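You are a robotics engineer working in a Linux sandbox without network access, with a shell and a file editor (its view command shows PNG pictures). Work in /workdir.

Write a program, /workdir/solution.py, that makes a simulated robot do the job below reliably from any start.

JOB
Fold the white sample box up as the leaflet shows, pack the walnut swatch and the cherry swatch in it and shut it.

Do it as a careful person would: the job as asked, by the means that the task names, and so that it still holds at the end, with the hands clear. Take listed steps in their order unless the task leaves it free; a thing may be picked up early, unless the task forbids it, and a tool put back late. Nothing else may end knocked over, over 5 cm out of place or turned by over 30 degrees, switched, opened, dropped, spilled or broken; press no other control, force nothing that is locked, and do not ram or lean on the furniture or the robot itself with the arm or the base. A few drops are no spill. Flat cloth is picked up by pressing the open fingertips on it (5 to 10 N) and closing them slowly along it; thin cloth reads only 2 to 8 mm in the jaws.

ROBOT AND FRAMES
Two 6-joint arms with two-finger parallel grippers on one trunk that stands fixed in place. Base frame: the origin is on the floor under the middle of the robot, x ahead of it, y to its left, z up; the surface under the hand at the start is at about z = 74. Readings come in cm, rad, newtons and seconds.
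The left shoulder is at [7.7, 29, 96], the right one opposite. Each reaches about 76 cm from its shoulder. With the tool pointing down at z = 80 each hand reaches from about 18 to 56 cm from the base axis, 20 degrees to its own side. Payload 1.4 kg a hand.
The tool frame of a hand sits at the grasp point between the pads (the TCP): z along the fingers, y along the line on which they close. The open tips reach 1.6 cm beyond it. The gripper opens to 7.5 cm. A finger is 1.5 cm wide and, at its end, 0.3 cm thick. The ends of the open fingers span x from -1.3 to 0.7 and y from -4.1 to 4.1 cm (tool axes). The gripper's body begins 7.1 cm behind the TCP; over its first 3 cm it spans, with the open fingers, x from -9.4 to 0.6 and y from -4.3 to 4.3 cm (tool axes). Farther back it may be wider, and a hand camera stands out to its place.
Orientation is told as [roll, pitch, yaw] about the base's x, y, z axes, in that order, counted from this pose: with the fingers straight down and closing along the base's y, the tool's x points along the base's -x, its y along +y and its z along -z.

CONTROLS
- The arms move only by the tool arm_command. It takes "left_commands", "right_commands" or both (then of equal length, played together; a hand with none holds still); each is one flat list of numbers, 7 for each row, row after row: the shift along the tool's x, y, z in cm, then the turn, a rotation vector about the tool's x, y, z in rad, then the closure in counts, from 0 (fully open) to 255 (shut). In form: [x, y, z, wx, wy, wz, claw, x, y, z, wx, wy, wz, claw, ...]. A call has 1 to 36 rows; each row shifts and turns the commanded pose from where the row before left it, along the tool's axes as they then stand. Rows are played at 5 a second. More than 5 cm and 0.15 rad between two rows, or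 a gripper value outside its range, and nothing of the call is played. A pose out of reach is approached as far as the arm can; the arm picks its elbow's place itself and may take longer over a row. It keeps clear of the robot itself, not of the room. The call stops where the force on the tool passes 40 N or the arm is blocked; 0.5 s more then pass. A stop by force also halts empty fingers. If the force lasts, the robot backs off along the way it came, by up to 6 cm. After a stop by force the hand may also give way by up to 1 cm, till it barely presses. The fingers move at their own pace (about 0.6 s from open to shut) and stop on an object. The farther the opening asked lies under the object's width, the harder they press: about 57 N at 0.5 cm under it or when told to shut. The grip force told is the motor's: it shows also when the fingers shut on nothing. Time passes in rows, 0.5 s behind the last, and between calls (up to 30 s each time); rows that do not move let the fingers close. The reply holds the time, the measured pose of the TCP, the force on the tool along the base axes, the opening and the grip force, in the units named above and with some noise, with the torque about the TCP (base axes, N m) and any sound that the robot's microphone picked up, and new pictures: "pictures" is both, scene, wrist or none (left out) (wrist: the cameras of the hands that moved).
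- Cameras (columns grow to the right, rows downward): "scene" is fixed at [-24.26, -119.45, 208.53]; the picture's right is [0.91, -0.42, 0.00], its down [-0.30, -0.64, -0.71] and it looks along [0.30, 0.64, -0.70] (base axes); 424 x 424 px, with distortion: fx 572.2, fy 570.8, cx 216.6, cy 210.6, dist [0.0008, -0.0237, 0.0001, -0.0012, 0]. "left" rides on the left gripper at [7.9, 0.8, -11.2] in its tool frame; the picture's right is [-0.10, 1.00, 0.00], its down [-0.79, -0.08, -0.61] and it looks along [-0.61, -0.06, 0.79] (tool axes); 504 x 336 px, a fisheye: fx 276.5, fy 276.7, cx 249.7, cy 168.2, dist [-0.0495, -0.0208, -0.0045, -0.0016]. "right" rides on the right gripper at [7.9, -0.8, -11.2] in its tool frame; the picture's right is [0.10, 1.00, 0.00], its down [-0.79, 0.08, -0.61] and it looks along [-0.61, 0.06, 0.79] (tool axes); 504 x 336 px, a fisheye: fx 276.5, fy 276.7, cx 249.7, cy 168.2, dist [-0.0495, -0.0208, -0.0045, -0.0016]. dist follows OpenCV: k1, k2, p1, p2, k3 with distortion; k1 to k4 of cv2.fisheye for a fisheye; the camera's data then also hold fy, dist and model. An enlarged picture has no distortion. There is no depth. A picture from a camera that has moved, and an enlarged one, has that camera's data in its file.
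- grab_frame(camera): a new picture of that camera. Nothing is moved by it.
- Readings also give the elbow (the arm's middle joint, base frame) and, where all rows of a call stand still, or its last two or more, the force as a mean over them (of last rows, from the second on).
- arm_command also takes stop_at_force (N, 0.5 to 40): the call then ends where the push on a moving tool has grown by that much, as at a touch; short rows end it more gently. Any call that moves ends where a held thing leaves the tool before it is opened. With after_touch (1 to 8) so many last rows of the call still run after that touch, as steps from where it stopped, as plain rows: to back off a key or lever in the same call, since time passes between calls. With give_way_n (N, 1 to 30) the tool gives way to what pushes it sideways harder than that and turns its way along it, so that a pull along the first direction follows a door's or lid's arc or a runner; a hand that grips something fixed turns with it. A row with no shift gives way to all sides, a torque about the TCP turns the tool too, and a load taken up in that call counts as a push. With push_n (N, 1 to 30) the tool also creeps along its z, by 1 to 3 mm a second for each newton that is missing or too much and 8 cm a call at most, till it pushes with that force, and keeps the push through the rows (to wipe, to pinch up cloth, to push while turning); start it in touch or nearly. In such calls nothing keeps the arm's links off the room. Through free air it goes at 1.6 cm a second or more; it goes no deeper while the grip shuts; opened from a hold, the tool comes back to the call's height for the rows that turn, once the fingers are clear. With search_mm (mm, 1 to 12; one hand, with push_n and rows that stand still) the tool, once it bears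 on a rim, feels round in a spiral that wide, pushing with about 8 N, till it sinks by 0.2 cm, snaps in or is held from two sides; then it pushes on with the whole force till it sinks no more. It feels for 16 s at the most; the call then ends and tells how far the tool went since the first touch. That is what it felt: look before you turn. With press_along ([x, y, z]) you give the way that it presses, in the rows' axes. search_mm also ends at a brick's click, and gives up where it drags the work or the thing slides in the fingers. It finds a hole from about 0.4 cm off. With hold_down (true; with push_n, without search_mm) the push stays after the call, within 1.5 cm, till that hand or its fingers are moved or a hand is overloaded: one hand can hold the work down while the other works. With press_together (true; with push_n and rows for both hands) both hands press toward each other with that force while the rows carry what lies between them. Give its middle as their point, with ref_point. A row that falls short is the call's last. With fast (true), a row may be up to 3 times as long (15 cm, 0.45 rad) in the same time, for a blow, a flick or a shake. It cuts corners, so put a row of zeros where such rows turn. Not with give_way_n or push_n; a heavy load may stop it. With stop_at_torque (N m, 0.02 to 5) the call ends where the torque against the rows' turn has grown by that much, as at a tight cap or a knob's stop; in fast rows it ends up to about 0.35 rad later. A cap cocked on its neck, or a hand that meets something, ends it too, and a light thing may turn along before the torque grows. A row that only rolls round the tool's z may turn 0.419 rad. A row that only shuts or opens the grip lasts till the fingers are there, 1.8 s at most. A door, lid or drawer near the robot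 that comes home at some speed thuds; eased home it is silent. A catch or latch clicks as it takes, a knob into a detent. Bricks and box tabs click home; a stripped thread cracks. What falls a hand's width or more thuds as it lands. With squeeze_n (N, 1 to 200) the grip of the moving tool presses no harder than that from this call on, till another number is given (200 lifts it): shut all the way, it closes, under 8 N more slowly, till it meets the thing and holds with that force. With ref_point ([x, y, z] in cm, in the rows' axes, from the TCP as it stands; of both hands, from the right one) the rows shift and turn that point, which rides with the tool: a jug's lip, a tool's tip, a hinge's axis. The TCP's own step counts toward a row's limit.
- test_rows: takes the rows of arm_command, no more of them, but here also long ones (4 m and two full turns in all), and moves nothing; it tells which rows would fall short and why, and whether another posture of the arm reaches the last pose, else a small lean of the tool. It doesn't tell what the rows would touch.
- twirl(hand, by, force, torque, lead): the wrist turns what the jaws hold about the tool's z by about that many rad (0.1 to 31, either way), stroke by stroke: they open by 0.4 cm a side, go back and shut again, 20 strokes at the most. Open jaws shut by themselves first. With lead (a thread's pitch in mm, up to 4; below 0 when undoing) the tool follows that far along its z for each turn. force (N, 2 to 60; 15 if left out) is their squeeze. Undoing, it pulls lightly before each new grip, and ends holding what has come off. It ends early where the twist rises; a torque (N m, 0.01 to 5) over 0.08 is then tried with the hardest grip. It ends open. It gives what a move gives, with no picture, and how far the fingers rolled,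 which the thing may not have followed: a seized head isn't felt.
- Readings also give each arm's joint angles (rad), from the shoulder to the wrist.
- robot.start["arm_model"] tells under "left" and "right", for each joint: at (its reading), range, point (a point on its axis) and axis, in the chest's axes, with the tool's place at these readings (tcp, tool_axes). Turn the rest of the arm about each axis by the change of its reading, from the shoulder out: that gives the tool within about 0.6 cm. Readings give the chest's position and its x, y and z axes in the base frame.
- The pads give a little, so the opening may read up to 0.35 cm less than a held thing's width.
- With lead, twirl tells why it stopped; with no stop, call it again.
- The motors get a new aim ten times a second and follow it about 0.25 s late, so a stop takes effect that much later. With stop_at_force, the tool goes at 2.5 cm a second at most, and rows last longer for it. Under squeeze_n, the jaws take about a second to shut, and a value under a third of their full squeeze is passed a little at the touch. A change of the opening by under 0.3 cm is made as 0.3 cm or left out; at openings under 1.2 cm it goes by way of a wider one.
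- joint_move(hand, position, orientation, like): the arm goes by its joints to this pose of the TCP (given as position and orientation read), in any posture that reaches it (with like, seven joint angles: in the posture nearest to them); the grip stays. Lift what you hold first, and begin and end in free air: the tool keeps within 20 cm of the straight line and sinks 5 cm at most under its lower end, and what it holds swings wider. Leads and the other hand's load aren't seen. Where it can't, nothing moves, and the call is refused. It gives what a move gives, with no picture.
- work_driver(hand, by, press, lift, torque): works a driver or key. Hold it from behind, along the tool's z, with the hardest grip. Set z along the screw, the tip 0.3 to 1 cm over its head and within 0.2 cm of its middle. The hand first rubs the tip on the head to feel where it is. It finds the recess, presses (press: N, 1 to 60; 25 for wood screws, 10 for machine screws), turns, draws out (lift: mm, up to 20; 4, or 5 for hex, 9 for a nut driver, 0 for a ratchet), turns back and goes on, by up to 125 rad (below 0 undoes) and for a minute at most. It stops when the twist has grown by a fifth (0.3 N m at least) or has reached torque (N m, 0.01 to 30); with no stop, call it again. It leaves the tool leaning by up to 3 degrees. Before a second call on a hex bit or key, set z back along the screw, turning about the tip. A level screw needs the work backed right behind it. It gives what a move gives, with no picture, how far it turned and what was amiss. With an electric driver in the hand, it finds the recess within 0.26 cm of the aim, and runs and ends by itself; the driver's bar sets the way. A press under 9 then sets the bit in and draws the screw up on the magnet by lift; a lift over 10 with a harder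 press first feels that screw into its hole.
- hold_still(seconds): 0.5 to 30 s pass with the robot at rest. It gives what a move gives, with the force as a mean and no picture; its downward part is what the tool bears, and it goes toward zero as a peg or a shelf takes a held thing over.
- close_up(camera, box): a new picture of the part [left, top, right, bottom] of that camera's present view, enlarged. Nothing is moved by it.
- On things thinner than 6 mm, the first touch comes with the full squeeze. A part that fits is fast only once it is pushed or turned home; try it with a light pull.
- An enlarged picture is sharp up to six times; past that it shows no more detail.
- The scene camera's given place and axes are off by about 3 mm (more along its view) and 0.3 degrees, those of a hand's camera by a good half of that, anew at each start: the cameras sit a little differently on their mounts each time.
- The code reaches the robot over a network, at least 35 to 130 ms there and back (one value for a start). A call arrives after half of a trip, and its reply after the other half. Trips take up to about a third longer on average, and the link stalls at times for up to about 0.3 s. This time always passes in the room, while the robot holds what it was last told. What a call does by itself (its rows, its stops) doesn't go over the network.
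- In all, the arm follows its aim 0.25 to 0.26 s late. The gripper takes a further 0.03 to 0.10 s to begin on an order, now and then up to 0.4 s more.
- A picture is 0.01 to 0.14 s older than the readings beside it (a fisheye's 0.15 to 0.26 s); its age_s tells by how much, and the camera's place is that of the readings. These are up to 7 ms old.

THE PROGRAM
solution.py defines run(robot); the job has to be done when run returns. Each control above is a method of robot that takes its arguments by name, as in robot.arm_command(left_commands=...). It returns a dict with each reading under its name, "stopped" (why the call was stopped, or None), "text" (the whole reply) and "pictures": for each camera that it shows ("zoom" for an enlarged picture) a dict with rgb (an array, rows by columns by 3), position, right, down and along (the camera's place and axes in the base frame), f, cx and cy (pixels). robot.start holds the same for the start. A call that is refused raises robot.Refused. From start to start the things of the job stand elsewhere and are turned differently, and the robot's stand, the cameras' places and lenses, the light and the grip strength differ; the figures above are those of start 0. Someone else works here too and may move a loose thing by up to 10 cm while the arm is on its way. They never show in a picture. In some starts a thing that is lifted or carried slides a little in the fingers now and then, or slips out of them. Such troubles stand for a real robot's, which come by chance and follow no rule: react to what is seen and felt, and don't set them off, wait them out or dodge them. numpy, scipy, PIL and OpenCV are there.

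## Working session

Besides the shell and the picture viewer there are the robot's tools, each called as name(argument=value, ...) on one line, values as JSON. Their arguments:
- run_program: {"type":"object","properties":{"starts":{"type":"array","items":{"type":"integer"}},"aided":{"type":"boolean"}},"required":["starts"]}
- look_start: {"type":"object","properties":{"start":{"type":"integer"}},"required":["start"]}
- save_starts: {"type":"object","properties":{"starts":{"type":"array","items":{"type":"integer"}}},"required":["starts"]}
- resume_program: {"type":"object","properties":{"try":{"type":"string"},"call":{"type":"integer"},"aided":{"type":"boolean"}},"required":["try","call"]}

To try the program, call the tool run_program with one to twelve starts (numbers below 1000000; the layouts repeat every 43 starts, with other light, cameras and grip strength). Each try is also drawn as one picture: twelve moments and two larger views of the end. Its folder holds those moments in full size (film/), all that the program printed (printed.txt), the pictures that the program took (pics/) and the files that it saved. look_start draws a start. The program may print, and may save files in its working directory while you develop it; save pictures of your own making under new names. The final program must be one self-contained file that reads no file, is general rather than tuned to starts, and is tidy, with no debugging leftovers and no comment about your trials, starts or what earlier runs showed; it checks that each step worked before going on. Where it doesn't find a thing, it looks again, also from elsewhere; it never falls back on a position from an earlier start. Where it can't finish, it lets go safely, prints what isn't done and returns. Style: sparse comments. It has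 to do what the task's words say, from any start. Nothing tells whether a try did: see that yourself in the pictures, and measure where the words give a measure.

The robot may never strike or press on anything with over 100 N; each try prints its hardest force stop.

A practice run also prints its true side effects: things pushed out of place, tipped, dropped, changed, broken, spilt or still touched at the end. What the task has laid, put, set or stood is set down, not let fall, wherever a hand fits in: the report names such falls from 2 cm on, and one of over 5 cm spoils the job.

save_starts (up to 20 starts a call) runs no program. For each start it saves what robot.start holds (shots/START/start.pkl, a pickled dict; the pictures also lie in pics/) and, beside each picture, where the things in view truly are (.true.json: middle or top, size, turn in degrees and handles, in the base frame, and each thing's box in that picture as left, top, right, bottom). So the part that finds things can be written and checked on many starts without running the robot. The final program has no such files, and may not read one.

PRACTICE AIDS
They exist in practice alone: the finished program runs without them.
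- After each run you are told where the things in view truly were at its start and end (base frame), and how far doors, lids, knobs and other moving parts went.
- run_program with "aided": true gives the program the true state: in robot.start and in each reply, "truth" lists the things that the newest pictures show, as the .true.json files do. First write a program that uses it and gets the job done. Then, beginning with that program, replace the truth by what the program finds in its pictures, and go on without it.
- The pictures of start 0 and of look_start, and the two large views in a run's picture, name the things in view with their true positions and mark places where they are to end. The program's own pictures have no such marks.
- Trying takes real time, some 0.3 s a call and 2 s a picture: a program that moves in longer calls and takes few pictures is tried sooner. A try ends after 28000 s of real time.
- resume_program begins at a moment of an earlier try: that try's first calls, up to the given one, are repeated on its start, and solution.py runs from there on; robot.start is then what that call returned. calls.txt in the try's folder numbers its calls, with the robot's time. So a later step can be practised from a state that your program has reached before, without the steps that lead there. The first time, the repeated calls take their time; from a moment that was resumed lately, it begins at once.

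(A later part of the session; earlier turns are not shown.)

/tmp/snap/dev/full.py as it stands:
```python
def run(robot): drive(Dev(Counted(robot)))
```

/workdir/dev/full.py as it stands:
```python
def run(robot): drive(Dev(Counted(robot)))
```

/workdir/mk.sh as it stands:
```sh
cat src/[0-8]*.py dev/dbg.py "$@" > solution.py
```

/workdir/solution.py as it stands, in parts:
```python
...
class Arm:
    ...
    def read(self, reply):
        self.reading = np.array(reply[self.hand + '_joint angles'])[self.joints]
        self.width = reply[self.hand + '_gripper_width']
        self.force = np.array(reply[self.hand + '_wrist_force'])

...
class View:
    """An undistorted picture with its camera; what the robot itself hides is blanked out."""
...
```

```bash
cd /workdir
sh mk.sh dev/full.py && python3 -c "import ast;ast.parse(open('solution.py').read())"
```

```text
(no output)
```

run_program(starts=[86,44,45,47,49,50,51,53,55,56,58,59], aided=true)

```text
start 86: the program ran to its end; ended at 1251 s after 736 calls; force stops 0; side effects: none; picture: runs/077_start86/film.png
truly, at the start (base frame, cm): white sample box middle [34.1, 13.0, 74.1], turned -25.0 degrees; walnut swatch middle [20.2, -18.3, 74.8], turned 130.0 degrees; white sample box inside top [34.1, 13.1, 74.3], turned -25.0 degrees; cherry swatch middle [42.5, -18.0, 74.8], turned 57.0 degrees; white sample box left side middle [23.1, 17.9, 74.1], turned to 0.0 degrees (shut 90.0, open 0.0); white sample box back wall middle [38.4, 22.5, 74.1], turned to -0.0 degrees (shut 90.0, open 0.0); white sample box left back ear middle [27.5, 27.5, 74.1], turned to 0.0 degrees (shut 90.0, open 0.0); white sample box front wall middle [29.7, 3.4, 74.1], turned to -0.0 degrees (shut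 90.0, open 0.0); white sample box left front ear middle [18.7, 8.2, 74.1], turned to -0.0 degrees (shut 90.0, open 0.0); white sample box wall top middle [28.6, 0.9, 74.1], turned to -0.0 degrees (shut 90.0, open 0.0); white sample box inner wall middle [27.5, -1.5, 74.1], turned to 0.0 degrees (shut 90.0, open 0.0); white sample box right side middle [45.0, 8.0, 74.1], turned to 0.0 degrees (shut 90.0, open 0.0); white sample box right back ear middle [49.3, 17.5, 74.1], turned to 0.0 degrees (shut 90.0, open 0.0); white sample box lid middle [42.6, 31.6, 74.1], turned to 0.0 degrees (shut 90.0, open 0.0); white sample box left lid wing middle [32.7, 36.5, 74.1], turned to 0.0 degrees (shut 90.0, open 0.0); white sample box right front ear middle [40.5, -1.8, 74.1], turned to -0.0 degrees (shut 90.0, open 0.0)
truly, at the end (base frame, cm): white sample box middle [42.0, -10.9, 74.1], turned 6.0 degrees; walnut swatch middle [45.1, -9.5, 75.1], turned -83.0 degrees; white sample box inside top [42.0, -10.8, 74.3], turned 6.0 degrees; cherry swatch middle [37.1, -10.4, 75.1], turned 99.0 degrees; white sample box left front ear middle [36.2, -19.5, 76.5], turned to 89.6 degrees (shut 90.0, open 0.0); white sample box wall top middle [42.9, -18.7, 78.8], turned to 92.1 degrees (shut 90.0, open 0.0); white sample box front wall middle [42.9, -19.1, 76.5], turned to 89.4 degrees (shut 90.0, open 0.0); white sample box inner wall middle [42.8, -18.4, 76.5], turned to 87.1 degrees (shut 90.0, open 0.0); white sample box lid flap middle [42.8, -17.9, 76.3], turned to 84.5 degrees (shut 90.0, open 0.0); white sample box left side middle [32.4, -12.0, 76.5], turned to 89.7 degrees (shut 90.0, open 0.0); white sample box left lid wing middle [32.8, -11.5, 76.7], turned to 89.4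 degrees (shut 90.0, open 0.0); white sample box right front ear middle [49.6, -18.0, 76.5], turned to 89.6 degrees (shut 90.0, open 0.0); white sample box lid middle [41.9, -10.2, 78.5], turned to 95.0 degrees (shut 90.0, open 0.0); white sample box left back ear middle [34.1, -3.9, 76.5], turned to 89.4 degrees (shut 90.0, open 0.0); white sample box right lid wing middle [51.0, -9.5, 76.7], turned to 92.5 degrees (shut 90.0, open 0.0); white sample box right side middle [51.6, -9.9, 76.5], turned to 89.9 degrees (shut 90.0, open 0.0)
truly, parts that move: white sample box left side turns from 90 (shut) to 0 (open) degrees: 0 at the start, 0 to 160.6 on the way, 89.7 at the end; white sample box back wall turns from 90 (shut) to 0 (open) degrees: -0 at the start, -1.4 to 90.5 on the way, 87.5 at the end; white sample box left back ear turns from 90 (shut) to 0 (open) degrees: 0 at the start, -76.2 to 172 on the way, 89.4 at the end; white sample box front wall turns from 90 (shut) to 0 (open) degrees: -0 at the start, -0.6 to 90.9 on the way, 89.4 at the end; white sample box left front ear turns from 90 (shut) to 0 (open) degrees: -0 at the start, -76.3 to 172 on the way, 89.6 at the end; white sample box wall top turns from 90 (shut) to 0 (open) degrees: -0 at the start, -0.7 to 97.5 on the way, 92.1 at the end; white sample box inner wall turns from 90 (shut) to 0 (open) degrees: 0 at the start, 0 to 107.7 on the way, 87.1 at the end; white sample box right side turns from 90 (shut) to 0 (open) degrees: 0 at the start, 0 to 161.3 on the way, 89.9 at the end
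finished

start 44: the program ran to its end; ended at 1019 s after 632 calls; force stops 0; side effects: none; picture: runs/077_start44/film.png
truly, at the start (base frame, cm): white sample box middle [37.0, 28.5, 74.1], turned 27.0 degrees; walnut swatch middle [22.5, -15.4, 74.8], turned -48.0 degrees; white sample box inside top [36.9, 28.7, 74.3], turned 27.0 degrees; cherry swatch middle [24.0, 6.8, 74.8], turned 144.0 degrees; white sample box back wall middle [32.1, 37.9, 74.1], turned to -0.0 degrees (shut 90.0, open 0.0); white sample box left front ear middle [31.2, 13.5, 74.1], turned to -0.0 degrees (shut 90.0, open 0.0); white sample box left side middle [26.3, 23.0, 74.1], turned to 0.0 degrees (shut 90.0, open 0.0); white sample box left back ear middle [21.5, 32.3, 74.1], turned to 0.0 degrees (shut 90.0, open 0.0); white sample box right side middle [47.6, 34.0, 74.1], turned to 0.0 degrees (shut 90.0, open 0.0); white sample box front wall middle [41.8, 19.1, 74.1], turned to -0.0 degrees (shut 90.0, open 0.0); white sample box right back ear middle [42.8, 43.3, 74.1], turned to 0.0 degrees (shut 90.0, open 0.0); white sample box lid middle [27.5, 46.7, 74.1], turned to 0.0 degrees (shut 90.0, open 0.0); white sample box wall top middle [43.0, 16.8, 74.1], turned to -0.0 degrees (shut 90.0, open 0.0); white sample box left lid wing middle [17.6, 42.0, 74.1], turned to 0.0 degrees (shut 90.0, open 0.0); white sample box inner wall middle [44.2, 14.4, 74.1], turned to 0.0 degrees (shut 90.0, open 0.0); white sample box right front ear middle [52.6, 24.5, 74.1], turned to -0.0 degrees (shut 90.0, open 0.0)
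truly, at the end (base frame, cm): white sample box middle [39.6, 10.0, 74.1], turned 0.0 degrees; walnut swatch middle [45.8, -34.0, 74.8], turned 0.0 degrees; white sample box inside top [39.6, 10.2, 74.3], turned 0.0 degrees; cherry swatch middle [32.2, -33.9, 74.8], turned 179.0 degrees; white sample box lid flap middle [39.5, 40.1, 74.2], turned to 0.2 degrees (shut 90.0, open 0.0); white sample box left lid wing middle [28.5, 30.8, 74.2], turned to 0.2 degrees (shut 90.0, open 0.0); white sample box lid middle [39.5, 30.6, 74.2], turned to -0.4 degrees (shut 90.0, open 0.0); white sample box left back ear middle [32.5, 17.9, 76.6], turned to 88.4 degrees (shut 90.0, open 0.0); white sample box back wall middle [39.6, 20.6, 74.2], turned to 0.3 degrees (shut 90.0, open 0.0); white sample box right lid wing middle [50.5, 30.9, 74.2], turned to 0.1 degrees (shut 90.0, open 0.0); white sample box right back ear middle [46.7, 17.9, 76.7], turned to 89.6 degrees (shut 90.0, open 0.0); white sample box left side middle [29.9, 10.0, 76.5], turned to 87.6 degrees (shut 90.0, open 0.0); white sample box right side middle [49.4, 10.1, 76.5], turned to 86.3 degrees (shut 90.0, open 0.0); white sample box left front ear middle [32.8, 2.1, 76.6], turned to 89.0 degrees (shut 90.0, open 0.0); leaflet middle [69.6, 25.5, 87.3], turned -76.0 degrees; white sample box inner wall middle [39.7, 1.0, 79.4], turned to 70.8 degrees (shut 90.0, open 0.0)
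truly, parts that move: white sample box back wall turns from 90 (shut) to 0 (open) degrees: -0 at the start, -1.3 to 3 on the way, 0.3 at the end; white sample box left front ear turns from 90 (shut) to 0 (open) degrees: -0 at the start, -50 to 172 on the way, 89 at the end; white sample box left side turns from 90 (shut) to 0 (open) degrees: 0 at the start, 0 to 154.6 on the way, 87.6 at the end; white sample box left back ear turns from 90 (shut) to 0 (open) degrees: 0 at the start, -58.1 to 172 on the way, 88.4 at the end; white sample box right side turns from 90 (shut) to 0 (open) degrees: 0 at the start, 0 to 160.5 on the way, 86.3 at the end; white sample box front wall turns from 90 (shut) to 0 (open) degrees: -0 at the start, -0.2 to 93 on the way, 51.6 at the end; white sample box right back ear turns from 90 (shut) to 0 (open) degrees: 0 at the start, -75.3 to 172 on the way, 89.6 at the end; white sample box lid turns from 90 (shut) to 0 (open) degrees: 0 at the start, -0.5 to 0.1 on the way, -0.4 at the end
gave up in front the front wall would not stay folded

start 45: the program ran to its end; ended at 1295 s after 788 calls; force stops 5, the hardest at 47 N; side effects: none; picture: runs/077_start45/film.png
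truly, at the start (base frame, cm): white sample box middle [41.0, 10.6, 74.1], turned -29.0 degrees; walnut swatch middle [33.8, -26.5, 74.8], turned -171.0 degrees; white sample box inside top [41.1, 10.7, 74.3], turned -29.0 degrees; cherry swatch middle [37.3, -14.4, 74.8], turned 152.0 degrees; white sample box left lid wing middle [41.6, 34.1, 74.1], turned to 0.0 degrees (shut 90.0, open 0.0); white sample box left back ear middle [35.7, 25.6, 74.1], turned to 0.0 degrees (shut 90.0, open 0.0); white sample box lid flap middle [55.8, 36.8, 74.1], turned to 0.0 degrees (shut 90.0, open 0.0); white sample box lid middle [51.1, 28.5, 74.1], turned to 0.0 degrees (shut 90.0, open 0.0); white sample box inner wall middle [33.2, -3.2, 74.1], turned to 0.0 degrees (shut 90.0, open 0.0); white sample box wall top middle [34.5, -0.9, 74.1], turned to -0.0 degrees (shut 90.0, open 0.0); white sample box right front ear middle [46.2, -4.7, 74.1], turned to -0.0 degrees (shut 90.0, open 0.0); white sample box front wall middle [35.8, 1.4, 74.1], turned to -0.0 degrees (shut 90.0, open 0.0); white sample box back wall middle [46.2, 19.7, 74.1], turned to -0.0 degrees (shut 90.0, open 0.0); white sample box left side middle [30.5, 16.5, 74.1], turned to 0.0 degrees (shut 90.0, open 0.0); white sample box left front ear middle [25.3, 7.1, 74.1], turned to -0.0 degrees (shut 90.0, open 0.0); white sample box right lid wing middle [60.8, 23.3, 74.1], turned to 0.0 degrees (shut 90.0, open 0.0)
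truly, at the end (base frame, cm): white sample box middle [41.1, -9.8, 74.1], turned 8.0 degrees; walnut swatch middle [44.4, -8.1, 75.1], turned -81.0 degrees; white sample box inside top [41.1, -9.6, 74.3], turned 8.0 degrees; cherry swatch middle [36.5, -9.6, 75.1], turned 100.0 degrees; white sample box left front ear middle [35.6, -18.5, 76.4], turned to 89.6 degrees (shut 90.0, open 0.0); white sample box wall top middle [42.2, -17.5, 78.9], turned to 82.5 degrees (shut 90.0, open 0.0); white sample box front wall middle [42.3, -17.9, 76.5], turned to 89.4 degrees (shut 90.0, open 0.0); white sample box inner wall middle [42.2, -17.2, 76.6], turned to 96.6 degrees (shut 90.0, open 0.0); white sample box lid flap middle [42.1, -16.7, 76.3], turned to 84.8 degrees (shut 90.0, open 0.0); white sample box left side middle [31.6, -11.1, 76.5], turned to 91.2 degrees (shut 90.0, open 0.0); white sample box left lid wing middle [31.9, -10.6, 76.7], turned to 89.2 degrees (shut 90.0, open 0.0); white sample box right front ear middle [48.9, -16.6, 76.5], turned to 89.6 degrees (shut 90.0, open 0.0); white sample box lid middle [41.0, -9.1, 78.5], turned to 94.9 degrees (shut 90.0, open 0.0); white sample box left back ear middle [33.1, -3.0, 76.4], turned to 89.5 degrees (shut 90.0, open 0.0); white sample box right lid wing middle [50.0, -8.0, 76.7], turned to 96.5 degrees (shut 90.0, open 0.0); white sample box right side middle [50.7, -8.4, 76.5], turned to 89.7 degrees (shut 90.0, open 0.0)
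truly, parts that move: white sample box left lid wing turns from 90 (shut) to 0 (open) degrees: 0 at the start, 0 to 172 on the way, 89.2 at the end; white sample box left back ear turns from 90 (shut) to 0 (open) degrees: 0 at the start, -56.4 to 172 on the way, 89.5 at the end; white sample box lid flap turns from 90 (shut) to 0 (open) degrees: 0 at the start, 0 to 111.2 on the way, 84.8 at the end; white sample box lid turns from 90 (shut) to 0 (open) degrees: 0 at the start, -2.6 to 94.9 on the way, 94.9 at the end; white sample box inner wall turns from 90 (shut) to 0 (open) degrees: 0 at the start, 0 to 109.8 on the way, 96.6 at the end; white sample box wall top turns from 90 (shut) to 0 (open) degrees: -0 at the start, -0.6 to 97.8 on the way, 82.5 at the end; white sample box right front ear turns from 90 (shut) to 0 (open) degrees: -0 at the start, -77.9 to 172 on the way, 89.6 at the end; white sample box front wall turns from 90 (shut) to 0 (open) degrees: -0 at the start, -0.4 to 90.7 on the way, 89.4 at the end
finished

start 47: the program ran to its end; ended at 1155 s after 722 calls; force stops 2, the hardest at 40 N; side effects: none; picture: runs/077_start47/film.png
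truly, at the start (base frame, cm): white sample box middle [31.6, 4.3, 74.1], turned -8.0 degrees; walnut swatch middle [24.8, -22.7, 74.8], turned -11.0 degrees; white sample box inside top [31.6, 4.5, 74.3], turned -8.0 degrees; cherry swatch middle [57.7, -10.7, 74.8], turned -110.0 degrees; white sample box back wall middle [33.0, 14.8, 74.1], turned to -0.0 degrees (shut 90.0, open 0.0); white sample box left back ear middle [21.1, 16.3, 74.1], turned to 0.0 degrees (shut 90.0, open 0.0); white sample box lid middle [34.3, 24.7, 74.1], turned to 0.0 degrees (shut 90.0, open 0.0); white sample box left side middle [19.7, 5.9, 74.1], turned to 0.0 degrees (shut 90.0, open 0.0); white sample box right back ear middle [44.9, 13.1, 74.1], turned to 0.0 degrees (shut 90.0, open 0.0); white sample box right side middle [43.5, 2.7, 74.1], turned to 0.0 degrees (shut 90.0, open 0.0); white sample box inner wall middle [29.5, -11.4, 74.1], turned to 0.0 degrees (shut 90.0, open 0.0); white sample box left lid wing middle [23.5, 26.4, 74.1], turned to 0.0 degrees (shut 90.0, open 0.0); white sample box wall top middle [29.8, -8.8, 74.1], turned to -0.0 degrees (shut 90.0, open 0.0); white sample box right lid wing middle [45.3, 23.5, 74.1], turned to 0.0 degrees (shut 90.0, open 0.0); white sample box front wall middle [30.2, -6.1, 74.1], turned to -0.0 degrees (shut 90.0, open 0.0); white sample box left front ear middle [18.3, -4.7, 74.1], turned to -0.0 degrees (shut 90.0, open 0.0)
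truly, at the end (base frame, cm): white sample box middle [44.7, -7.4, 74.1], turned 16.0 degrees; walnut swatch middle [47.9, -5.6, 75.1], turned 106.0 degrees; white sample box inside top [44.6, -7.3, 74.3], turned 16.0 degrees; white sample box left front ear middle [40.4, -16.8, 76.5], turned to 89.6 degrees (shut 90.0, open 0.0); white sample box wall top middle [46.9, -15.0, 78.8], turned to 93.8 degrees (shut 90.0, open 0.0); white sample box front wall middle [46.9, -15.3, 76.5], turned to 89.4 degrees (shut 90.0, open 0.0); white sample box left side middle [35.4, -10.1, 76.5], turned to 89.7 degrees (shut 90.0, open 0.0); white sample box inner wall middle [46.8, -14.6, 76.5], turned to 85.3 degrees (shut 90.0, open 0.0); white sample box lid flap middle [46.6, -14.2, 76.3], turned to 84.7 degrees (shut 90.0, open 0.0); white sample box left lid wing middle [35.7, -9.5, 76.7], turned to 88.9 degrees (shut 90.0, open 0.0); leaflet middle [63.9, 27.1, 87.3], turned -90.0 degrees; white sample box right front ear middle [53.3, -13.1, 76.5], turned to 89.6 degrees (shut 90.0, open 0.0); white sample box lid middle [44.5, -6.8, 78.5], turned to 95.0 degrees (shut 90.0, open 0.0); white sample box left back ear middle [35.8, -1.8, 76.5], turned to 89.4 degrees (shut 90.0, open 0.0)
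truly, parts that move: white sample box back wall turns from 90 (shut) to 0 (open) degrees: -0 at the start, -1.4 to 90.5 on the way, 87.5 at the end; white sample box left back ear turns from 90 (shut) to 0 (open) degrees: 0 at the start, -59.2 to 172 on the way, 89.4 at the end; white sample box lid turns from 90 (shut) to 0 (open) degrees: 0 at the start, -2.3 to 95 on the way, 95 at the end; white sample box left side turns from 90 (shut) to 0 (open) degrees: 0 at the start, 0 to 155 on the way, 89.7 at the end; white sample box right back ear turns from 90 (shut) to 0 (open) degrees: 0 at the start, -78.8 to 172 on the way, 89.6 at the end; white sample box right side turns from 90 (shut) to 0 (open) degrees: 0 at the start, 0 to 161.4 on the way, 89.7 at the end; white sample box inner wall turns from 90 (shut) to 0 (open) degrees: 0 at the start, 0 to 106.6 on the way, 85.3 at the end; white sample box left lid wing turns from 90 (shut) to 0 (open) degrees: 0 at the start, 0 to 172 on the way, 88.9 at the end
finished

start 49: the program ran to its end; ended at 1101 s after 689 calls; force stops 0; side effects: none; picture: runs/077_start49/film.png
truly, at the start (base frame, cm): white sample box middle [43.7, 19.5, 74.1], turned -18.0 degrees; walnut swatch middle [47.2, -23.6, 74.8], turned 53.0 degrees; white sample box inside top [43.7, 19.7, 74.3], turned -18.0 degrees; cherry swatch middle [58.4, -10.0, 74.8], turned 140.0 degrees; white sample box left front ear middle [28.9, 13.1, 74.1], turned to -0.0 degrees (shut 90.0, open 0.0); white sample box left side middle [32.3, 23.3, 74.1], turned to 0.0 degrees (shut 90.0, open 0.0); white sample box front wall middle [40.3, 9.5, 74.1], turned to -0.0 degrees (shut 90.0, open 0.0); white sample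 box wall top middle [39.5, 7.0, 74.1], turned to -0.0 degrees (shut 90.0, open 0.0); white sample box inner wall middle [38.7, 4.5, 74.1], turned to 0.0 degrees (shut 90.0, open 0.0); white sample box left back ear middle [35.6, 33.2, 74.1], turned to 0.0 degrees (shut 90.0, open 0.0); white sample box back wall middle [47.0, 29.5, 74.1], turned to -0.0 degrees (shut 90.0, open 0.0); white sample box right front ear middle [51.7, 5.5, 74.1], turned to -0.0 degrees (shut 90.0, open 0.0); white sample box right side middle [55.1, 15.7, 74.1], turned to 0.0 degrees (shut 90.0, open 0.0); white sample box left lid wing middle [39.8, 42.7, 74.1], turned to 0.0 degrees (shut 90.0, open 0.0); white sample box right back ear middle [58.4, 25.6, 74.1], turned to 0.0 degrees (shut 90.0, open 0.0); white sample box lid middle [50.2, 39.0, 74.1], turned to 0.0 degrees (shut 90.0, open 0.0)
truly, at the end (base frame, cm): white sample box middle [41.6, -10.3, 74.1], turned 12.0 degrees; walnut swatch middle [44.9, -8.2, 75.1], turned 104.0 degrees; white sample box inside top [41.6, -10.2, 74.3], turned 12.0 degrees; white sample box left front ear middle [36.7, -19.4, 76.5], turned to 89.6 degrees (shut 90.0, open 0.0); white sample box wall top middle [43.3, -18.0, 78.8], turned to 91.5 degrees (shut 90.0, open 0.0); white sample box front wall middle [43.3, -18.3, 76.5], turned to 89.4 degrees (shut 90.0, open 0.0); white sample box inner wall middle [43.2, -17.6, 76.5], turned to 87.6 degrees (shut 90.0, open 0.0); white sample box lid flap middle [43.1, -17.2, 76.3], turned to 84.7 degrees (shut 90.0, open 0.0); white sample box left side middle [32.2, -12.3, 76.5], turned to 89.7 degrees (shut 90.0, open 0.0); white sample box left lid wing middle [32.5, -11.8, 76.7], turned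 to 89.4 degrees (shut 90.0, open 0.0); white sample box right front ear middle [49.8, -16.6, 76.5], turned to 89.6 degrees (shut 90.0, open 0.0); white sample box lid middle [41.5, -9.6, 78.5], turned to 94.9 degrees (shut 90.0, open 0.0); white sample box left back ear middle [33.2, -4.1, 76.5], turned to 89.4 degrees (shut 90.0, open 0.0); white sample box right side middle [51.1, -8.3, 76.5], turned to 89.9 degrees (shut 90.0, open 0.0); white sample box back wall middle [39.9, -2.2, 76.5], turned to 87.5 degrees (shut 90.0, open 0.0)
truly, parts that move: white sample box left front ear turns from 90 (shut) to 0 (open) degrees: -0 at the start, -66 to 172 on the way, 89.6 at the end; white sample box left side turns from 90 (shut) to 0 (open) degrees: 0 at the start, 0 to 157.1 on the way, 89.7 at the end; white sample box front wall turns from 90 (shut) to 0 (open) degrees: -0 at the start, -0.3 to 90.8 on the way, 89.4 at the end; white sample box wall top turns from 90 (shut) to 0 (open) degrees: -0 at the start, -0.4 to 98 on the way, 91.5 at the end; white sample box inner wall turns from 90 (shut) to 0 (open) degrees: 0 at the start, 0 to 109.6 on the way, 87.6 at the end; white sample box left back ear turns from 90 (shut) to 0 (open) degrees: 0 at the start, -57 to 172 on the way, 89.4 at the end; white sample box back wall turns from 90 (shut) to 0 (open) degrees: -0 at the start, -1.4 to 90.5 on the way, 87.5 at the end; white sample box right front ear turns from 90 (shut) to 0 (open) degrees: -0 at the start, -78.7 to 172 on the way, 89.6 at the end
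finished

start 50: the program ran to its end; ended at 957 s after 599 calls; force stops 0; side effects: none; picture: runs/077_start50/film.png
truly, at the start (base frame, cm): white sample box middle [40.9, 9.3, 74.1], turned -18.0 degrees; walnut swatch middle [34.1, -21.2, 74.8], turned 62.0 degrees; white sample box inside top [41.0, 9.4, 74.3], turned -18.0 degrees; cherry swatch middle [57.4, -14.9, 74.8], turned -67.0 degrees; white sample box left side middle [29.5, 13.0, 74.1], turned to 0.0 degrees (shut 90.0, open 0.0); white sample box left front ear middle [26.2, 2.8, 74.1], turned to -0.0 degrees (shut 90.0, open 0.0); white sample box left back ear middle [32.7, 22.9, 74.1], turned to 0.0 degrees (shut 90.0, open 0.0); white sample box front wall middle [37.7, -0.7, 74.1], turned to -0.0 degrees (shut 90.0, open 0.0); white sample box back wall middle [44.2, 19.3, 74.1], turned to -0.0 degrees (shut 90.0, open 0.0); white sample box wall top middle [36.8, -3.3, 74.1], turned to -0.0 degrees (shut 90.0, open 0.0); white sample box inner wall middle [36.0, -5.8, 74.1], turned to 0.0 degrees (shut 90.0, open 0.0); white sample box left lid wing middle [36.9, 32.5, 74.1], turned to 0.0 degrees (shut 90.0, open 0.0); white sample box right side middle [52.3, 5.6, 74.1], turned to 0.0 degrees (shut 90.0, open 0.0); white sample box lid middle [47.2, 28.8, 74.1], turned to 0.0 degrees (shut 90.0, open 0.0); white sample box right front ear middle [49.0, -4.6, 74.1], turned to -0.0 degrees (shut 90.0, open 0.0); white sample box right back ear middle [55.5, 15.5, 74.1], turned to 0.0 degrees (shut 90.0, open 0.0)
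truly, at the end (base frame, cm): white sample box middle [40.0, 5.6, 74.1], turned -17.0 degrees; walnut swatch middle [50.1, -36.9, 74.8], turned 0.0 degrees; white sample box inside top [40.1, 5.7, 74.3], turned -17.0 degrees; cherry swatch middle [36.3, -36.7, 74.8], turned -180.0 degrees; white sample box left lid wing middle [35.8, 28.8, 74.2], turned to 0.4 degrees (shut 90.0, open 0.0); white sample box lid flap middle [49.0, 34.3, 74.2], turned to 0.4 degrees (shut 90.0, open 0.0); white sample box lid middle [46.2, 25.2, 74.2], turned to -0.4 degrees (shut 90.0, open 0.0); white sample box left back ear middle [35.7, 15.3, 76.5], turned to 86.8 degrees (shut 90.0, open 0.0); white sample box back wall middle [43.2, 15.6, 74.2], turned to 0.3 degrees (shut 90.0, open 0.0); white sample box left side middle [30.8, 8.5, 76.5], turned to 89.7 degrees (shut 90.0, open 0.0); white sample box right lid wing middle [56.8, 22.2, 74.2], turned to 0.1 degrees (shut 90.0, open 0.0); white sample box right back ear middle [49.4, 11.0, 76.8], turned to 87.9 degrees (shut 90.0, open 0.0); white sample box wall top middle [36.7, -5.0, 78.2], turned to 27.2 degrees (shut 90.0, open 0.0); white sample box inner wall middle [37.3, -3.2, 79.7], turned to 70.8 degrees (shut 90.0, open 0.0); white sample box front wall middle [37.2, -3.6, 76.0], turned to 51.9 degrees (shut 90.0, open 0.0); white sample box right front ear middle [44.4, -4.0, 76.8], turned to 88.7 degrees (shut 90.0, open 0.0)
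truly, parts that move: white sample box left side turns from 90 (shut) to 0 (open) degrees: 0 at the start, 0 to 157.3 on the way, 89.7 at the end; white sample box left front ear turns from 90 (shut) to 0 (open) degrees: -0 at the start, -67.2 to 172 on the way, 89.4 at the end; white sample box left back ear turns from 90 (shut) to 0 (open) degrees: 0 at the start, -58.1 to 172 on the way, 86.8 at the end; white sample box front wall turns from 90 (shut) to 0 (open) degrees: -0 at the start, -0.2 to 91.3 on the way, 51.9 at the end; white sample box back wall turns from 90 (shut) to 0 (open) degrees: -0 at the start, -1.3 to 8.9 on the way, 0.3 at the end; white sample box wall top turns from 90 (shut) to 0 (open) degrees: -0 at the start, -3.2 to 97.9 on the way, 27.2 at the end; white sample box inner wall turns from 90 (shut) to 0 (open) degrees: 0 at the start, 0 to 122.8 on the way, 70.8 at the end; white sample box left lid wing turns from 90 (shut) to 0 (open) degrees: 0 at the start, 0 to 0.4 on the way, 0.4 at the end
gave up in front the front wall would not stay folded

start 51: the program ran to its end; ended at 1236 s after 741 calls; force stops 2, the hardest at 40 N; side effects: none; picture: runs/077_start51/film.png
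truly, at the start (base frame, cm): white sample box middle [37.5, -1.7, 74.1], turned -7.0 degrees; walnut swatch middle [33.0, -30.0, 74.8], turned -140.0 degrees; white sample box inside top [37.5, -1.5, 74.3], turned -7.0 degrees; cherry swatch middle [59.9, -26.9, 74.8], turned 103.0 degrees; white sample box lid flap middle [40.9, 28.2, 74.1], turned to 0.0 degrees (shut 90.0, open 0.0); white sample box inner wall middle [35.6, -17.4, 74.1], turned to 0.0 degrees (shut 90.0, open 0.0); white sample box left lid wing middle [28.9, 20.3, 74.1], turned to 0.0 degrees (shut 90.0, open 0.0); white sample box wall top middle [35.9, -14.8, 74.1], turned to -0.0 degrees (shut 90.0, open 0.0); white sample box front wall middle [36.3, -12.1, 74.1], turned to -0.0 degrees (shut 90.0, open 0.0); white sample box lid middle [39.8, 18.7, 74.1], turned to 0.0 degrees (shut 90.0, open 0.0); white sample box right front ear middle [48.2, -13.7, 74.1], turned to -0.0 degrees (shut 90.0, open 0.0); white sample box left front ear middle [24.3, -11.0, 74.1], turned to -0.0 degrees (shut 90.0, open 0.0); white sample box left back ear middle [26.8, 10.1, 74.1], turned to 0.0 degrees (shut 90.0, open 0.0); white sample box right lid wing middle [50.8, 17.7, 74.1], turned to 0.0 degrees (shut 90.0, open 0.0); white sample box back wall middle [38.7, 8.8, 74.1], turned to -0.0 degrees (shut 90.0, open 0.0); white sample box right side middle [49.4, -3.1, 74.1], turned to 0.0 degrees (shut 90.0, open 0.0)
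truly, at the end (base frame, cm): white sample box middle [38.9, -13.8, 74.1], turned 9.0 degrees; walnut swatch middle [42.4, -12.4, 75.1], turned -80.0 degrees; white sample box inside top [38.9, -13.6, 74.3], turned 9.0 degrees; cherry swatch middle [34.9, -13.1, 75.1], turned -80.0 degrees; white sample box left front ear middle [33.5, -22.6, 76.5], turned to 89.6 degrees (shut 90.0, open 0.0); white sample box wall top middle [40.1, -21.6, 78.8], turned to 94.2 degrees (shut 90.0, open 0.0); white sample box front wall middle [40.2, -21.9, 76.5], turned to 89.4 degrees (shut 90.0, open 0.0); white sample box inner wall middle [40.1, -21.2, 76.5], turned to 85.0 degrees (shut 90.0, open 0.0); white sample box lid flap middle [40.0, -20.7, 76.3], turned to 84.7 degrees (shut 90.0, open 0.0); white sample box left side middle [29.4, -15.3, 76.5], turned to 90.0 degrees (shut 90.0, open 0.0); white sample box left lid wing middle [29.7, -14.8, 76.7], turned to 88.9 degrees (shut 90.0, open 0.0); white sample box right front ear middle [46.8, -20.5, 76.5], turned to 89.6 degrees (shut 90.0, open 0.0); white sample box lid middle [38.8, -13.1, 78.5], turned to 94.9 degrees (shut 90.0, open 0.0); white sample box left back ear middle [30.8, -7.2, 76.5], turned to 89.4 degrees (shut 90.0, open 0.0); white sample box right lid wing middle [47.8, -11.9, 76.7], turned to 91.9 degrees (shut 90.0, open 0.0); white sample box right side middle [48.4, -12.3, 76.5], turned to 89.9 degrees (shut 90.0, open 0.0)
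truly, parts that move: white sample box lid flap turns from 90 (shut) to 0 (open) degrees: 0 at the start, 0 to 114.5 on the way, 84.7 at the end; white sample box inner wall turns from 90 (shut) to 0 (open) degrees: 0 at the start, 0 to 109.4 on the way, 85 at the end; white sample box left lid wing turns from 90 (shut) to 0 (open) degrees: 0 at the start, 0 to 172 on the way, 88.9 at the end; white sample box wall top turns from 90 (shut) to 0 (open) degrees: -0 at the start, -0.5 to 97.9 on the way, 94.2 at the end; white sample box front wall turns from 90 (shut) to 0 (open) degrees: -0 at the start, -0.2 to 91.1 on the way, 89.4 at the end; white sample box lid turns from 90 (shut) to 0 (open) degrees: 0 at the start, -2.1 to 94.9 on the way, 94.9 at the end; white sample box right front ear turns from 90 (shut) to 0 (open) degrees: -0 at the start, -78.9 to 172 on the way, 89.6 at the end; white sample box left front ear turns from 90 (shut) to 0 (open) degrees: -0 at the start, -67.4 to 165.2 on the way, 89.6 at the end
finished

start 53: the program ran to its end; ended at 1282 s after 785 calls; force stops 2, the hardest at 40 N; side effects: none; picture: runs/077_start53/film.png
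truly, at the start (base frame, cm): white sample box middle [34.1, 3.8, 74.1], turned -5.0 degrees; walnut swatch middle [30.0, -24.7, 74.8], turned 166.0 degrees; white sample box inside top [34.1, 4.0, 74.3], turned -5.0 degrees; cherry swatch middle [59.6, -24.0, 74.8], turned -180.0 degrees; white sample box inner wall middle [32.8, -12.0, 74.1], turned to 0.0 degrees (shut 90.0, open 0.0); white sample box wall top middle [33.0, -9.4, 74.1], turned to -0.0 degrees (shut 90.0, open 0.0); white sample box front wall middle [33.2, -6.7, 74.1], turned to -0.0 degrees (shut 90.0, open 0.0); white sample box left side middle [22.1, 4.8, 74.1], turned to 0.0 degrees (shut 90.0, open 0.0); white sample box left back ear middle [23.0, 15.2, 74.1], turned to 0.0 degrees (shut 90.0, open 0.0); white sample box back wall middle [34.9, 14.3, 74.1], turned to -0.0 degrees (shut 90.0, open 0.0); white sample box left front ear middle [21.2, -5.9, 74.1], turned to -0.0 degrees (shut 90.0, open 0.0); white sample box right front ear middle [45.2, -7.9, 74.1], turned to -0.0 degrees (shut 90.0, open 0.0); white sample box left lid wing middle [24.8, 25.5, 74.1], turned to 0.0 degrees (shut 90.0, open 0.0); white sample box lid middle [35.7, 24.3, 74.1], turned to 0.0 degrees (shut 90.0, open 0.0); white sample box right side middle [46.0, 2.8, 74.1], turned to 0.0 degrees (shut 90.0, open 0.0); white sample box right back ear middle [46.9, 13.3, 74.1], turned to 0.0 degrees (shut 90.0, open 0.0)
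truly, at the end (base frame, cm): white sample box middle [42.3, -10.9, 74.1], turned 12.0 degrees; walnut swatch middle [45.5, -9.6, 75.1], turned 103.0 degrees; white sample box inside top [42.2, -10.8, 74.3], turned 12.0 degrees; cherry swatch middle [37.9, -11.4, 75.1], turned 102.0 degrees; white sample box left front ear middle [37.3, -20.0, 76.5], turned to 89.6 degrees (shut 90.0, open 0.0); white sample box wall top middle [43.9, -18.6, 78.8], turned to 94.1 degrees (shut 90.0, open 0.0); white sample box front wall middle [43.9, -18.9, 76.5], turned to 89.4 degrees (shut 90.0, open 0.0); white sample box inner wall middle [43.8, -18.2, 76.5], turned to 85.0 degrees (shut 90.0, open 0.0); white sample box lid flap middle [43.7, -17.8, 76.3], turned to 84.7 degrees (shut 90.0, open 0.0); white sample box left side middle [32.8, -12.9, 76.5], turned to 89.7 degrees (shut 90.0, open 0.0); white sample box left lid wing middle [33.1, -12.4, 76.7], turned to 88.9 degrees (shut 90.0, open 0.0); white sample box right front ear middle [50.5, -17.2, 76.5], turned to 89.6 degrees (shut 90.0, open 0.0); white sample box lid middle [42.1, -10.2, 78.5], turned to 94.9 degrees (shut 90.0, open 0.0); white sample box left back ear middle [33.8, -4.7, 76.5], turned to 89.4 degrees (shut 90.0, open 0.0); leaflet middle [68.0, 19.8, 87.3], turned -80.0 degrees; white sample box right lid wing middle [51.2, -8.6, 76.7], turned to 90.9 degrees (shut 90.0, open 0.0)
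truly, parts that move: white sample box inner wall turns from 90 (shut) to 0 (open) degrees: 0 at the start, 0 to 109.6 on the way, 85 at the end; white sample box wall top turns from 90 (shut) to 0 (open) degrees: -0 at the start, -0.5 to 97.4 on the way, 94.1 at the end; white sample box front wall turns from 90 (shut) to 0 (open) degrees: -0 at the start, -0.3 to 90.8 on the way, 89.4 at the end; white sample box left side turns from 90 (shut) to 0 (open) degrees: 0 at the start, 0 to 154.8 on the way, 89.7 at the end; white sample box left back ear turns from 90 (shut) to 0 (open) degrees: 0 at the start, -58.6 to 172 on the way, 89.4 at the end; white sample box back wall turns from 90 (shut) to 0 (open) degrees: -0 at the start, -1.5 to 90.5 on the way, 87.4 at the end; white sample box left front ear turns from 90 (shut) to 0 (open) degrees: -0 at the start, -50.6 to 172 on the way, 89.6 at the end; white sample box right front ear turns from 90 (shut) to 0 (open) degrees: -0 at the start, -78.8 to 172 on the way, 89.6 at the end
finished

start 55: the program ran to its end; ended at 1480 s after 925 calls; force stops 1, the hardest at 40 N; side effects: none; picture: runs/077_start55/film.png
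truly, at the start (base frame, cm): white sample box middle [28.2, 6.1, 74.1], turned -6.0 degrees; walnut swatch middle [35.7, -20.2, 74.8], turned 55.0 degrees; white sample box inside top [28.2, 6.2, 74.3], turned -6.0 degrees; cherry swatch middle [48.6, -20.9, 74.8], turned 146.0 degrees; white sample box back wall middle [29.3, 16.6, 74.1], turned to -0.0 degrees (shut 90.0, open 0.0); white sample box front wall middle [27.1, -4.4, 74.1], turned to -0.0 degrees (shut 90.0, open 0.0); white sample box left side middle [16.2, 7.3, 74.1], turned to 0.0 degrees (shut 90.0, open 0.0); white sample box right side middle [40.2, 4.9, 74.1], turned to 0.0 degrees (shut 90.0, open 0.0); white sample box wall top middle [26.9, -7.1, 74.1], turned to -0.0 degrees (shut 90.0, open 0.0); white sample box left back ear middle [17.3, 17.7, 74.1], turned to 0.0 degrees (shut 90.0, open 0.0); white sample box left front ear middle [15.2, -3.4, 74.1], turned to -0.0 degrees (shut 90.0, open 0.0); white sample box inner wall middle [26.6, -9.7, 74.1], turned to 0.0 degrees (shut 90.0, open 0.0); white sample box right back ear middle [41.2, 15.3, 74.1], turned to 0.0 degrees (shut 90.0, open 0.0); white sample box right front ear middle [39.1, -5.8, 74.1], turned to -0.0 degrees (shut 90.0, open 0.0); white sample box lid middle [30.3, 26.5, 74.1], turned to 0.0 degrees (shut 90.0, open 0.0); white sample box left lid wing middle [19.3, 27.9, 74.1], turned to 0.0 degrees (shut 90.0, open 0.0)
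truly, at the end (base frame, cm): white sample box middle [43.7, -8.9, 74.1], turned 15.0 degrees; walnut swatch middle [46.9, -8.0, 75.1], turned -75.0 degrees; white sample box inside top [43.7, -8.8, 74.3], turned 15.0 degrees; cherry swatch middle [39.7, -9.3, 75.1], turned -74.0 degrees; white sample box left front ear middle [39.2, -18.2, 76.5], turned to 89.6 degrees (shut 90.0, open 0.0); white sample box wall top middle [45.7, -16.5, 78.8], turned to 93.4 degrees (shut 90.0, open 0.0); white sample box front wall middle [45.8, -16.8, 76.5], turned to 89.4 degrees (shut 90.0, open 0.0); white sample box left side middle [34.4, -11.4, 76.5], turned to 89.7 degrees (shut 90.0, open 0.0); white sample box inner wall middle [45.6, -16.2, 76.5], turned to 85.8 degrees (shut 90.0, open 0.0); white sample box left lid wing middle [34.7, -10.8, 76.7], turned to 91.5 degrees (shut 90.0, open 0.0); white sample box lid flap middle [45.5, -15.7, 76.3], turned to 84.7 degrees (shut 90.0, open 0.0); white sample box lid middle [43.5, -8.3, 78.5], turned to 95.0 degrees (shut 90.0, open 0.0); white sample box right front ear middle [52.2, -14.8, 76.5], turned to 89.6 degrees (shut 90.0, open 0.0); white sample box left back ear middle [34.9, -3.1, 76.5], turned to 89.4 degrees (shut 90.0, open 0.0); leaflet middle [68.8, 17.5, 87.3], turned -103.0 degrees
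truly, parts that move: white sample box back wall turns from 90 (shut) to 0 (open) degrees: -0 at the start, -1.7 to 90.5 on the way, 87.5 at the end; white sample box front wall turns from 90 (shut) to 0 (open) degrees: -0 at the start, -0.2 to 91.2 on the way, 89.4 at the end; white sample box left side turns from 90 (shut) to 0 (open) degrees: 0 at the start, 0 to 154.9 on the way, 89.7 at the end; white sample box right side turns from 90 (shut) to 0 (open) degrees: 0 at the start, 0 to 154.5 on the way, 89.7 at the end; white sample box wall top turns from 90 (shut) to 0 (open) degrees: -0 at the start, -0.6 to 98.1 on the way, 93.4 at the end; white sample box left back ear turns from 90 (shut) to 0 (open) degrees: 0 at the start, -58.9 to 172 on the way, 89.4 at the end; white sample box left front ear turns from 90 (shut) to 0 (open) degrees: -0 at the start, -50.7 to 172 on the way, 89.6 at the end; white sample box inner wall turns from 90 (shut) to 0 (open) degrees: 0 at the start, 0 to 109.9 on the way, 85.8 at the end
finished

start 56: the program ran to its end; ended at 1361 s after 778 calls; force stops 1, the hardest at 40 N; side effects: none; picture: runs/077_start56/film.png
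truly, at the start (base frame, cm): white sample box middle [34.1, 25.3, 74.1], turned -2.0 degrees; walnut swatch middle [32.4, -2.4, 74.8], turned 87.0 degrees; white sample box inside top [34.1, 25.5, 74.3], turned -2.0 degrees; cherry swatch middle [45.4, -9.0, 74.8], turned -22.0 degrees; white sample box left side middle [22.0, 25.6, 74.1], turned to 0.0 degrees (shut 90.0, open 0.0); white sample box left back ear middle [22.3, 36.1, 74.1], turned to 0.0 degrees (shut 90.0, open 0.0); white sample box back wall middle [34.3, 35.8, 74.1], turned to -0.0 degrees (shut 90.0, open 0.0); white sample box front wall middle [33.8, 14.8, 74.1], turned to -0.0 degrees (shut 90.0, open 0.0); white sample box left front ear middle [21.8, 14.9, 74.1], turned to -0.0 degrees (shut 90.0, open 0.0); white sample box wall top middle [33.7, 12.1, 74.1], turned to -0.0 degrees (shut 90.0, open 0.0); white sample box right side middle [46.1, 25.0, 74.1], turned to 0.0 degrees (shut 90.0, open 0.0); white sample box inner wall middle [33.6, 9.4, 74.1], turned to 0.0 degrees (shut 90.0, open 0.0); white sample box left lid wing middle [23.6, 46.4, 74.1], turned to 0.0 degrees (shut 90.0, open 0.0); white sample box lid middle [34.6, 45.8, 74.1], turned to 0.0 degrees (shut 90.0, open 0.0); white sample box right back ear middle [46.3, 35.4, 74.1], turned to 0.0 degrees (shut 90.0, open 0.0); white sample box right front ear middle [45.8, 14.2, 74.1], turned to -0.0 degrees (shut 90.0, open 0.0)
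truly, at the end (base frame, cm): white sample box middle [43.1, -7.1, 74.1], turned 16.0 degrees; walnut swatch middle [46.6, -5.5, 75.1], turned -72.0 degrees; white sample box inside top [43.1, -6.9, 74.3], turned 16.0 degrees; cherry swatch middle [39.0, -7.5, 75.1], turned -71.0 degrees; white sample box left front ear middle [38.9, -16.5, 76.5], turned to 89.6 degrees (shut 90.0, open 0.0); white sample box wall top middle [45.4, -14.6, 78.8], turned to 91.1 degrees (shut 90.0, open 0.0); white sample box front wall middle [45.5, -14.9, 76.5], turned to 89.4 degrees (shut 90.0, open 0.0); white sample box inner wall middle [45.3, -14.3, 76.5], turned to 88.1 degrees (shut 90.0, open 0.0); white sample box left side middle [33.9, -9.8, 76.5], turned to 89.7 degrees (shut 90.0, open 0.0); white sample box lid flap middle [45.1, -13.8, 76.3], turned to 84.7 degrees (shut 90.0, open 0.0); white sample box left lid wing middle [34.2, -9.2, 76.7], turned to 89.4 degrees (shut 90.0, open 0.0); white sample box right front ear middle [51.8, -12.7, 76.5], turned to 89.6 degrees (shut 90.0, open 0.0); leaflet middle [63.5, 20.4, 87.3], turned -93.0 degrees; white sample box lid middle [42.9, -6.4, 78.5], turned to 95.0 degrees (shut 90.0, open 0.0); white sample box left back ear middle [34.2, -1.5, 76.5], turned to 89.4 degrees (shut 90.0, open 0.0); white sample box back wall middle [40.8, 0.8, 76.5], turned to 87.5 degrees (shut 90.0, open 0.0)
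truly, parts that move: white sample box left side turns from 90 (shut) to 0 (open) degrees: 0 at the start, 0 to 154.7 on the way, 89.7 at the end; white sample box left back ear turns from 90 (shut) to 0 (open) degrees: 0 at the start, -58.3 to 172 on the way, 89.4 at the end; white sample box back wall turns from 90 (shut) to 0 (open) degrees: -0 at the start, -1.1 to 90.5 on the way, 87.5 at the end; white sample box front wall turns from 90 (shut) to 0 (open) degrees: -0 at the start, -0.3 to 90.8 on the way, 89.4 at the end; white sample box left front ear turns from 90 (shut) to 0 (open) degrees: -0 at the start, -49.7 to 172 on the way, 89.6 at the end; white sample box wall top turns from 90 (shut) to 0 (open) degrees: -0 at the start, -0.6 to 98.1 on the way, 91.1 at the end; white sample box right side turns from 90 (shut) to 0 (open) degrees: 0 at the start, 0 to 154.9 on the way, 90.2 at the end; white sample box inner wall turns from 90 (shut) to 0 (open) degrees: 0 at the start, 0 to 104.7 on the way, 88.1 at the end
finished

start 58: the program ran to its end; ended at 1538 s after 916 calls; force stops 0; side effects: none; picture: runs/077_start58/film.png
truly, at the start (base frame, cm): white sample box middle [48.0, 11.9, 74.1], turned -7.0 degrees; walnut swatch middle [45.1, -23.4, 74.8], turned -33.0 degrees; white sample box inside top [48.1, 12.1, 74.3], turned -7.0 degrees; cherry swatch middle [59.5, -16.1, 74.8], turned -135.0 degrees; white sample box left side middle [36.1, 13.4, 74.1], turned to 0.0 degrees (shut 90.0, open 0.0); white sample box left back ear middle [37.4, 23.8, 74.1], turned to 0.0 degrees (shut 90.0, open 0.0); white sample box back wall middle [49.4, 22.4, 74.1], turned to -0.0 degrees (shut 90.0, open 0.0);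 white sample box left front ear middle [34.8, 2.8, 74.1], turned to -0.0 degrees (shut 90.0, open 0.0); white sample box left lid wing middle [39.7, 34.0, 74.1], turned to 0.0 degrees (shut 90.0, open 0.0); white sample box front wall middle [46.7, 1.5, 74.1], turned to -0.0 degrees (shut 90.0, open 0.0); white sample box lid middle [50.6, 32.3, 74.1], turned to 0.0 degrees (shut 90.0, open 0.0); white sample box wall top middle [46.4, -1.2, 74.1], turned to -0.0 degrees (shut 90.0, open 0.0); white sample box inner wall middle [46.1, -3.8, 74.1], turned to 0.0 degrees (shut 90.0, open 0.0); white sample box right side middle [60.0, 10.4, 74.1], turned to 0.0 degrees (shut 90.0, open 0.0); white sample box right back ear middle [61.2, 20.8, 74.1], turned to 0.0 degrees (shut 90.0, open 0.0); white sample box lid flap middle [51.8, 41.8, 74.1], turned to 0.0 degrees (shut 90.0, open 0.0)
truly, at the end (base frame, cm): white sample box middle [44.2, -10.0, 74.1], turned 3.0 degrees; walnut swatch middle [47.9, -8.6, 75.1], turned 94.0 degrees; white sample box inside top [44.1, -9.8, 74.3], turned 3.0 degrees; cherry swatch middle [39.7, -9.2, 75.1], turned -86.0 degrees; white sample box left front ear middle [37.9, -18.2, 76.5], turned to 89.6 degrees (shut 90.0, open 0.0); white sample box wall top middle [44.6, -17.8, 78.8], turned to 93.7 degrees (shut 90.0, open 0.0); white sample box front wall middle [44.6, -18.2, 76.5], turned to 89.4 degrees (shut 90.0, open 0.0); white sample box inner wall middle [44.6, -17.4, 76.5], turned to 85.4 degrees (shut 90.0, open 0.0); white sample box lid flap middle [44.5, -17.0, 76.3], turned to 84.7 degrees (shut 90.0, open 0.0); white sample box left side middle [34.5, -10.5, 76.5], turned to 90.8 degrees (shut 90.0, open 0.0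); white sample box left lid wing middle [34.9, -10.0, 76.7], turned to 89.4 degrees (shut 90.0, open 0.0); white sample box lid middle [44.1, -9.3, 78.5], turned to 94.9 degrees (shut 90.0, open 0.0); white sample box left back ear middle [36.8, -2.5, 76.5], turned to 89.5 degrees (shut 90.0, open 0.0); white sample box right lid wing middle [53.2, -9.0, 76.7], turned to 92.9 degrees (shut 90.0, open 0.0); white sample box right side middle [53.8, -9.4, 76.5], turned to 89.7 degrees (shut 90.0, open 0.0); white sample box back wall middle [43.7, -1.7, 76.5], turned to 87.5 degrees (shut 90.0, open 0.0)
truly, parts that move: white sample box left side turns from 90 (shut) to 0 (open) degrees: 0 at the start, 0 to 158.9 on the way, 90.8 at the end; white sample box left back ear turns from 90 (shut) to 0 (open) degrees: 0 at the start, -63.1 to 172 on the way, 89.5 at the end; white sample box back wall turns from 90 (shut) to 0 (open) degrees: -0 at the start, -1.7 to 90.5 on the way, 87.5 at the end; white sample box left front ear turns from 90 (shut) to 0 (open) degrees: -0 at the start, -72 to 172 on the way, 89.6 at the end; white sample box left lid wing turns from 90 (shut) to 0 (open) degrees: 0 at the start, 0 to 172 on the way, 89.4 at the end; white sample box front wall turns from 90 (shut) to 0 (open) degrees: -0 at the start, -0.2 to 91.4 on the way, 89.4 at the end; white sample box lid turns from 90 (shut) to 0 (open) degrees: 0 at the start, -1.4 to 94.9 on the way, 94.9 at the end; white sample box wall top turns from 90 (shut) to 0 (open) degrees: -0 at the start, -0.5 to 98.1 on the way, 93.7 at the end
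finished

start 59: the program ran to its end; ended at 1217 s after 747 calls; force stops 1, the hardest at 40 N; side effects: none; picture: runs/077_start59/film.png
truly, at the start (base frame, cm): white sample box middle [37.8, 3.7, 74.1], turned -4.0 degrees; walnut swatch middle [24.0, -32.3, 74.8], turned -159.0 degrees; white sample box inside top [37.8, 3.8, 74.3], turned -4.0 degrees; cherry swatch middle [40.2, -25.6, 74.8], turned 27.0 degrees; white sample box lid flap middle [39.6, 33.7, 74.1], turned to 0.0 degrees (shut 90.0, open 0.0); white sample box left lid wing middle [28.1, 25.2, 74.1], turned to 0.0 degrees (shut 90.0, open 0.0); white sample box lid middle [39.1, 24.2, 74.1], turned to 0.0 degrees (shut 90.0, open 0.0); white sample box left back ear middle [26.5, 14.9, 74.1], turned to 0.0 degrees (shut 90.0, open 0.0); white sample box right lid wing middle [50.1, 23.8, 74.1], turned to 0.0 degrees (shut 90.0, open 0.0); white sample box inner wall middle [36.8, -12.2, 74.1], turned to 0.0 degrees (shut 90.0, open 0.0); white sample box back wall middle [38.4, 14.2, 74.1], turned to -0.0 degrees (shut 90.0, open 0.0); white sample box wall top middle [37.0, -9.5, 74.1], turned to -0.0 degrees (shut 90.0, open 0.0); white sample box front wall middle [37.1, -6.8, 74.1], turned to -0.0 degrees (shut 90.0, open 0.0); white sample box left front ear middle [25.1, -6.3, 74.1], turned to -0.0 degrees (shut 90.0, open 0.0); white sample box right back ear middle [50.4, 13.4, 74.1], turned to 0.0 degrees (shut 90.0, open 0.0); white sample box right front ear middle [49.1, -7.8, 74.1], turned to -0.0 degrees (shut 90.0, open 0.0)
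truly, at the end (base frame, cm): white sample box middle [41.7, -5.4, 74.1], turned 18.0 degrees; white sample box inside top [41.6, -5.2, 74.3], turned 18.0 degrees; cherry swatch middle [37.5, -5.7, 75.1], turned 111.0 degrees; white sample box left front ear middle [37.8, -14.9, 76.5], turned to 89.6 degrees (shut 90.0, open 0.0); white sample box wall top middle [44.1, -12.8, 78.9], turned to 89.2 degrees (shut 90.0, open 0.0); white sample box front wall middle [44.3, -13.1, 76.5], turned to 89.4 degrees (shut 90.0, open 0.0); white sample box inner wall middle [44.0, -12.5, 76.6], turned to 90.4 degrees (shut 90.0, open 0.0); white sample box lid flap middle [43.9, -12.0, 76.3], turned to 84.2 degrees (shut 90.0, open 0.0); white sample box left side middle [32.5, -8.4, 76.5], turned to 90.0 degrees (shut 90.0, open 0.0); white sample box left lid wing middle [32.9, -7.8, 76.7], turned to 92.7 degrees (shut 90.0, open 0.0); white sample box right front ear middle [50.5, -10.7, 76.5], turned to 89.6 degrees (shut 90.0, open 0.0); white sample box lid middle [41.4, -4.7, 78.5], turned to 95.0 degrees (shut 90.0, open 0.0); white sample box left back ear middle [32.6, -0.1, 76.5], turned to 89.4 degrees (shut 90.0, open 0.0); white sample box back wall middle [39.1, 2.5, 76.5], turned to 87.5 degrees (shut 90.0, open 0.0); white sample box right back ear middle [45.8, 4.3, 76.5], turned to 89.4 degrees (shut 90.0, open 0.0)
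truly, parts that move: white sample box lid flap turns from 90 (shut) to 0 (open) degrees: 0 at the start, 0 to 115.1 on the way, 84.2 at the end; white sample box left lid wing turns from 90 (shut) to 0 (open) degrees: 0 at the start, 0 to 172 on the way, 92.7 at the end; white sample box lid turns from 90 (shut) to 0 (open) degrees: 0 at the start, -3.3 to 95 on the way, 95 at the end; white sample box left back ear turns from 90 (shut) to 0 (open) degrees: 0 at the start, -56.8 to 172 on the way, 89.4 at the end; white sample box right lid wing turns from 90 (shut) to 0 (open) degrees: 0 at the start, 0 to 172 on the way, 90 at the end; white sample box inner wall turns from 90 (shut) to 0 (open) degrees: 0 at the start, 0 to 109.9 on the way, 90.4 at the end; white sample box back wall turns from 90 (shut) to 0 (open) degrees: -0 at the start, -1.3 to 90.5 on the way, 87.5 at the end; white sample box wall top turns from 90 (shut) to 0 (open) degrees: -0 at the start, -0.6 to 97.8 on the way, 89.2 at the end
finished
```

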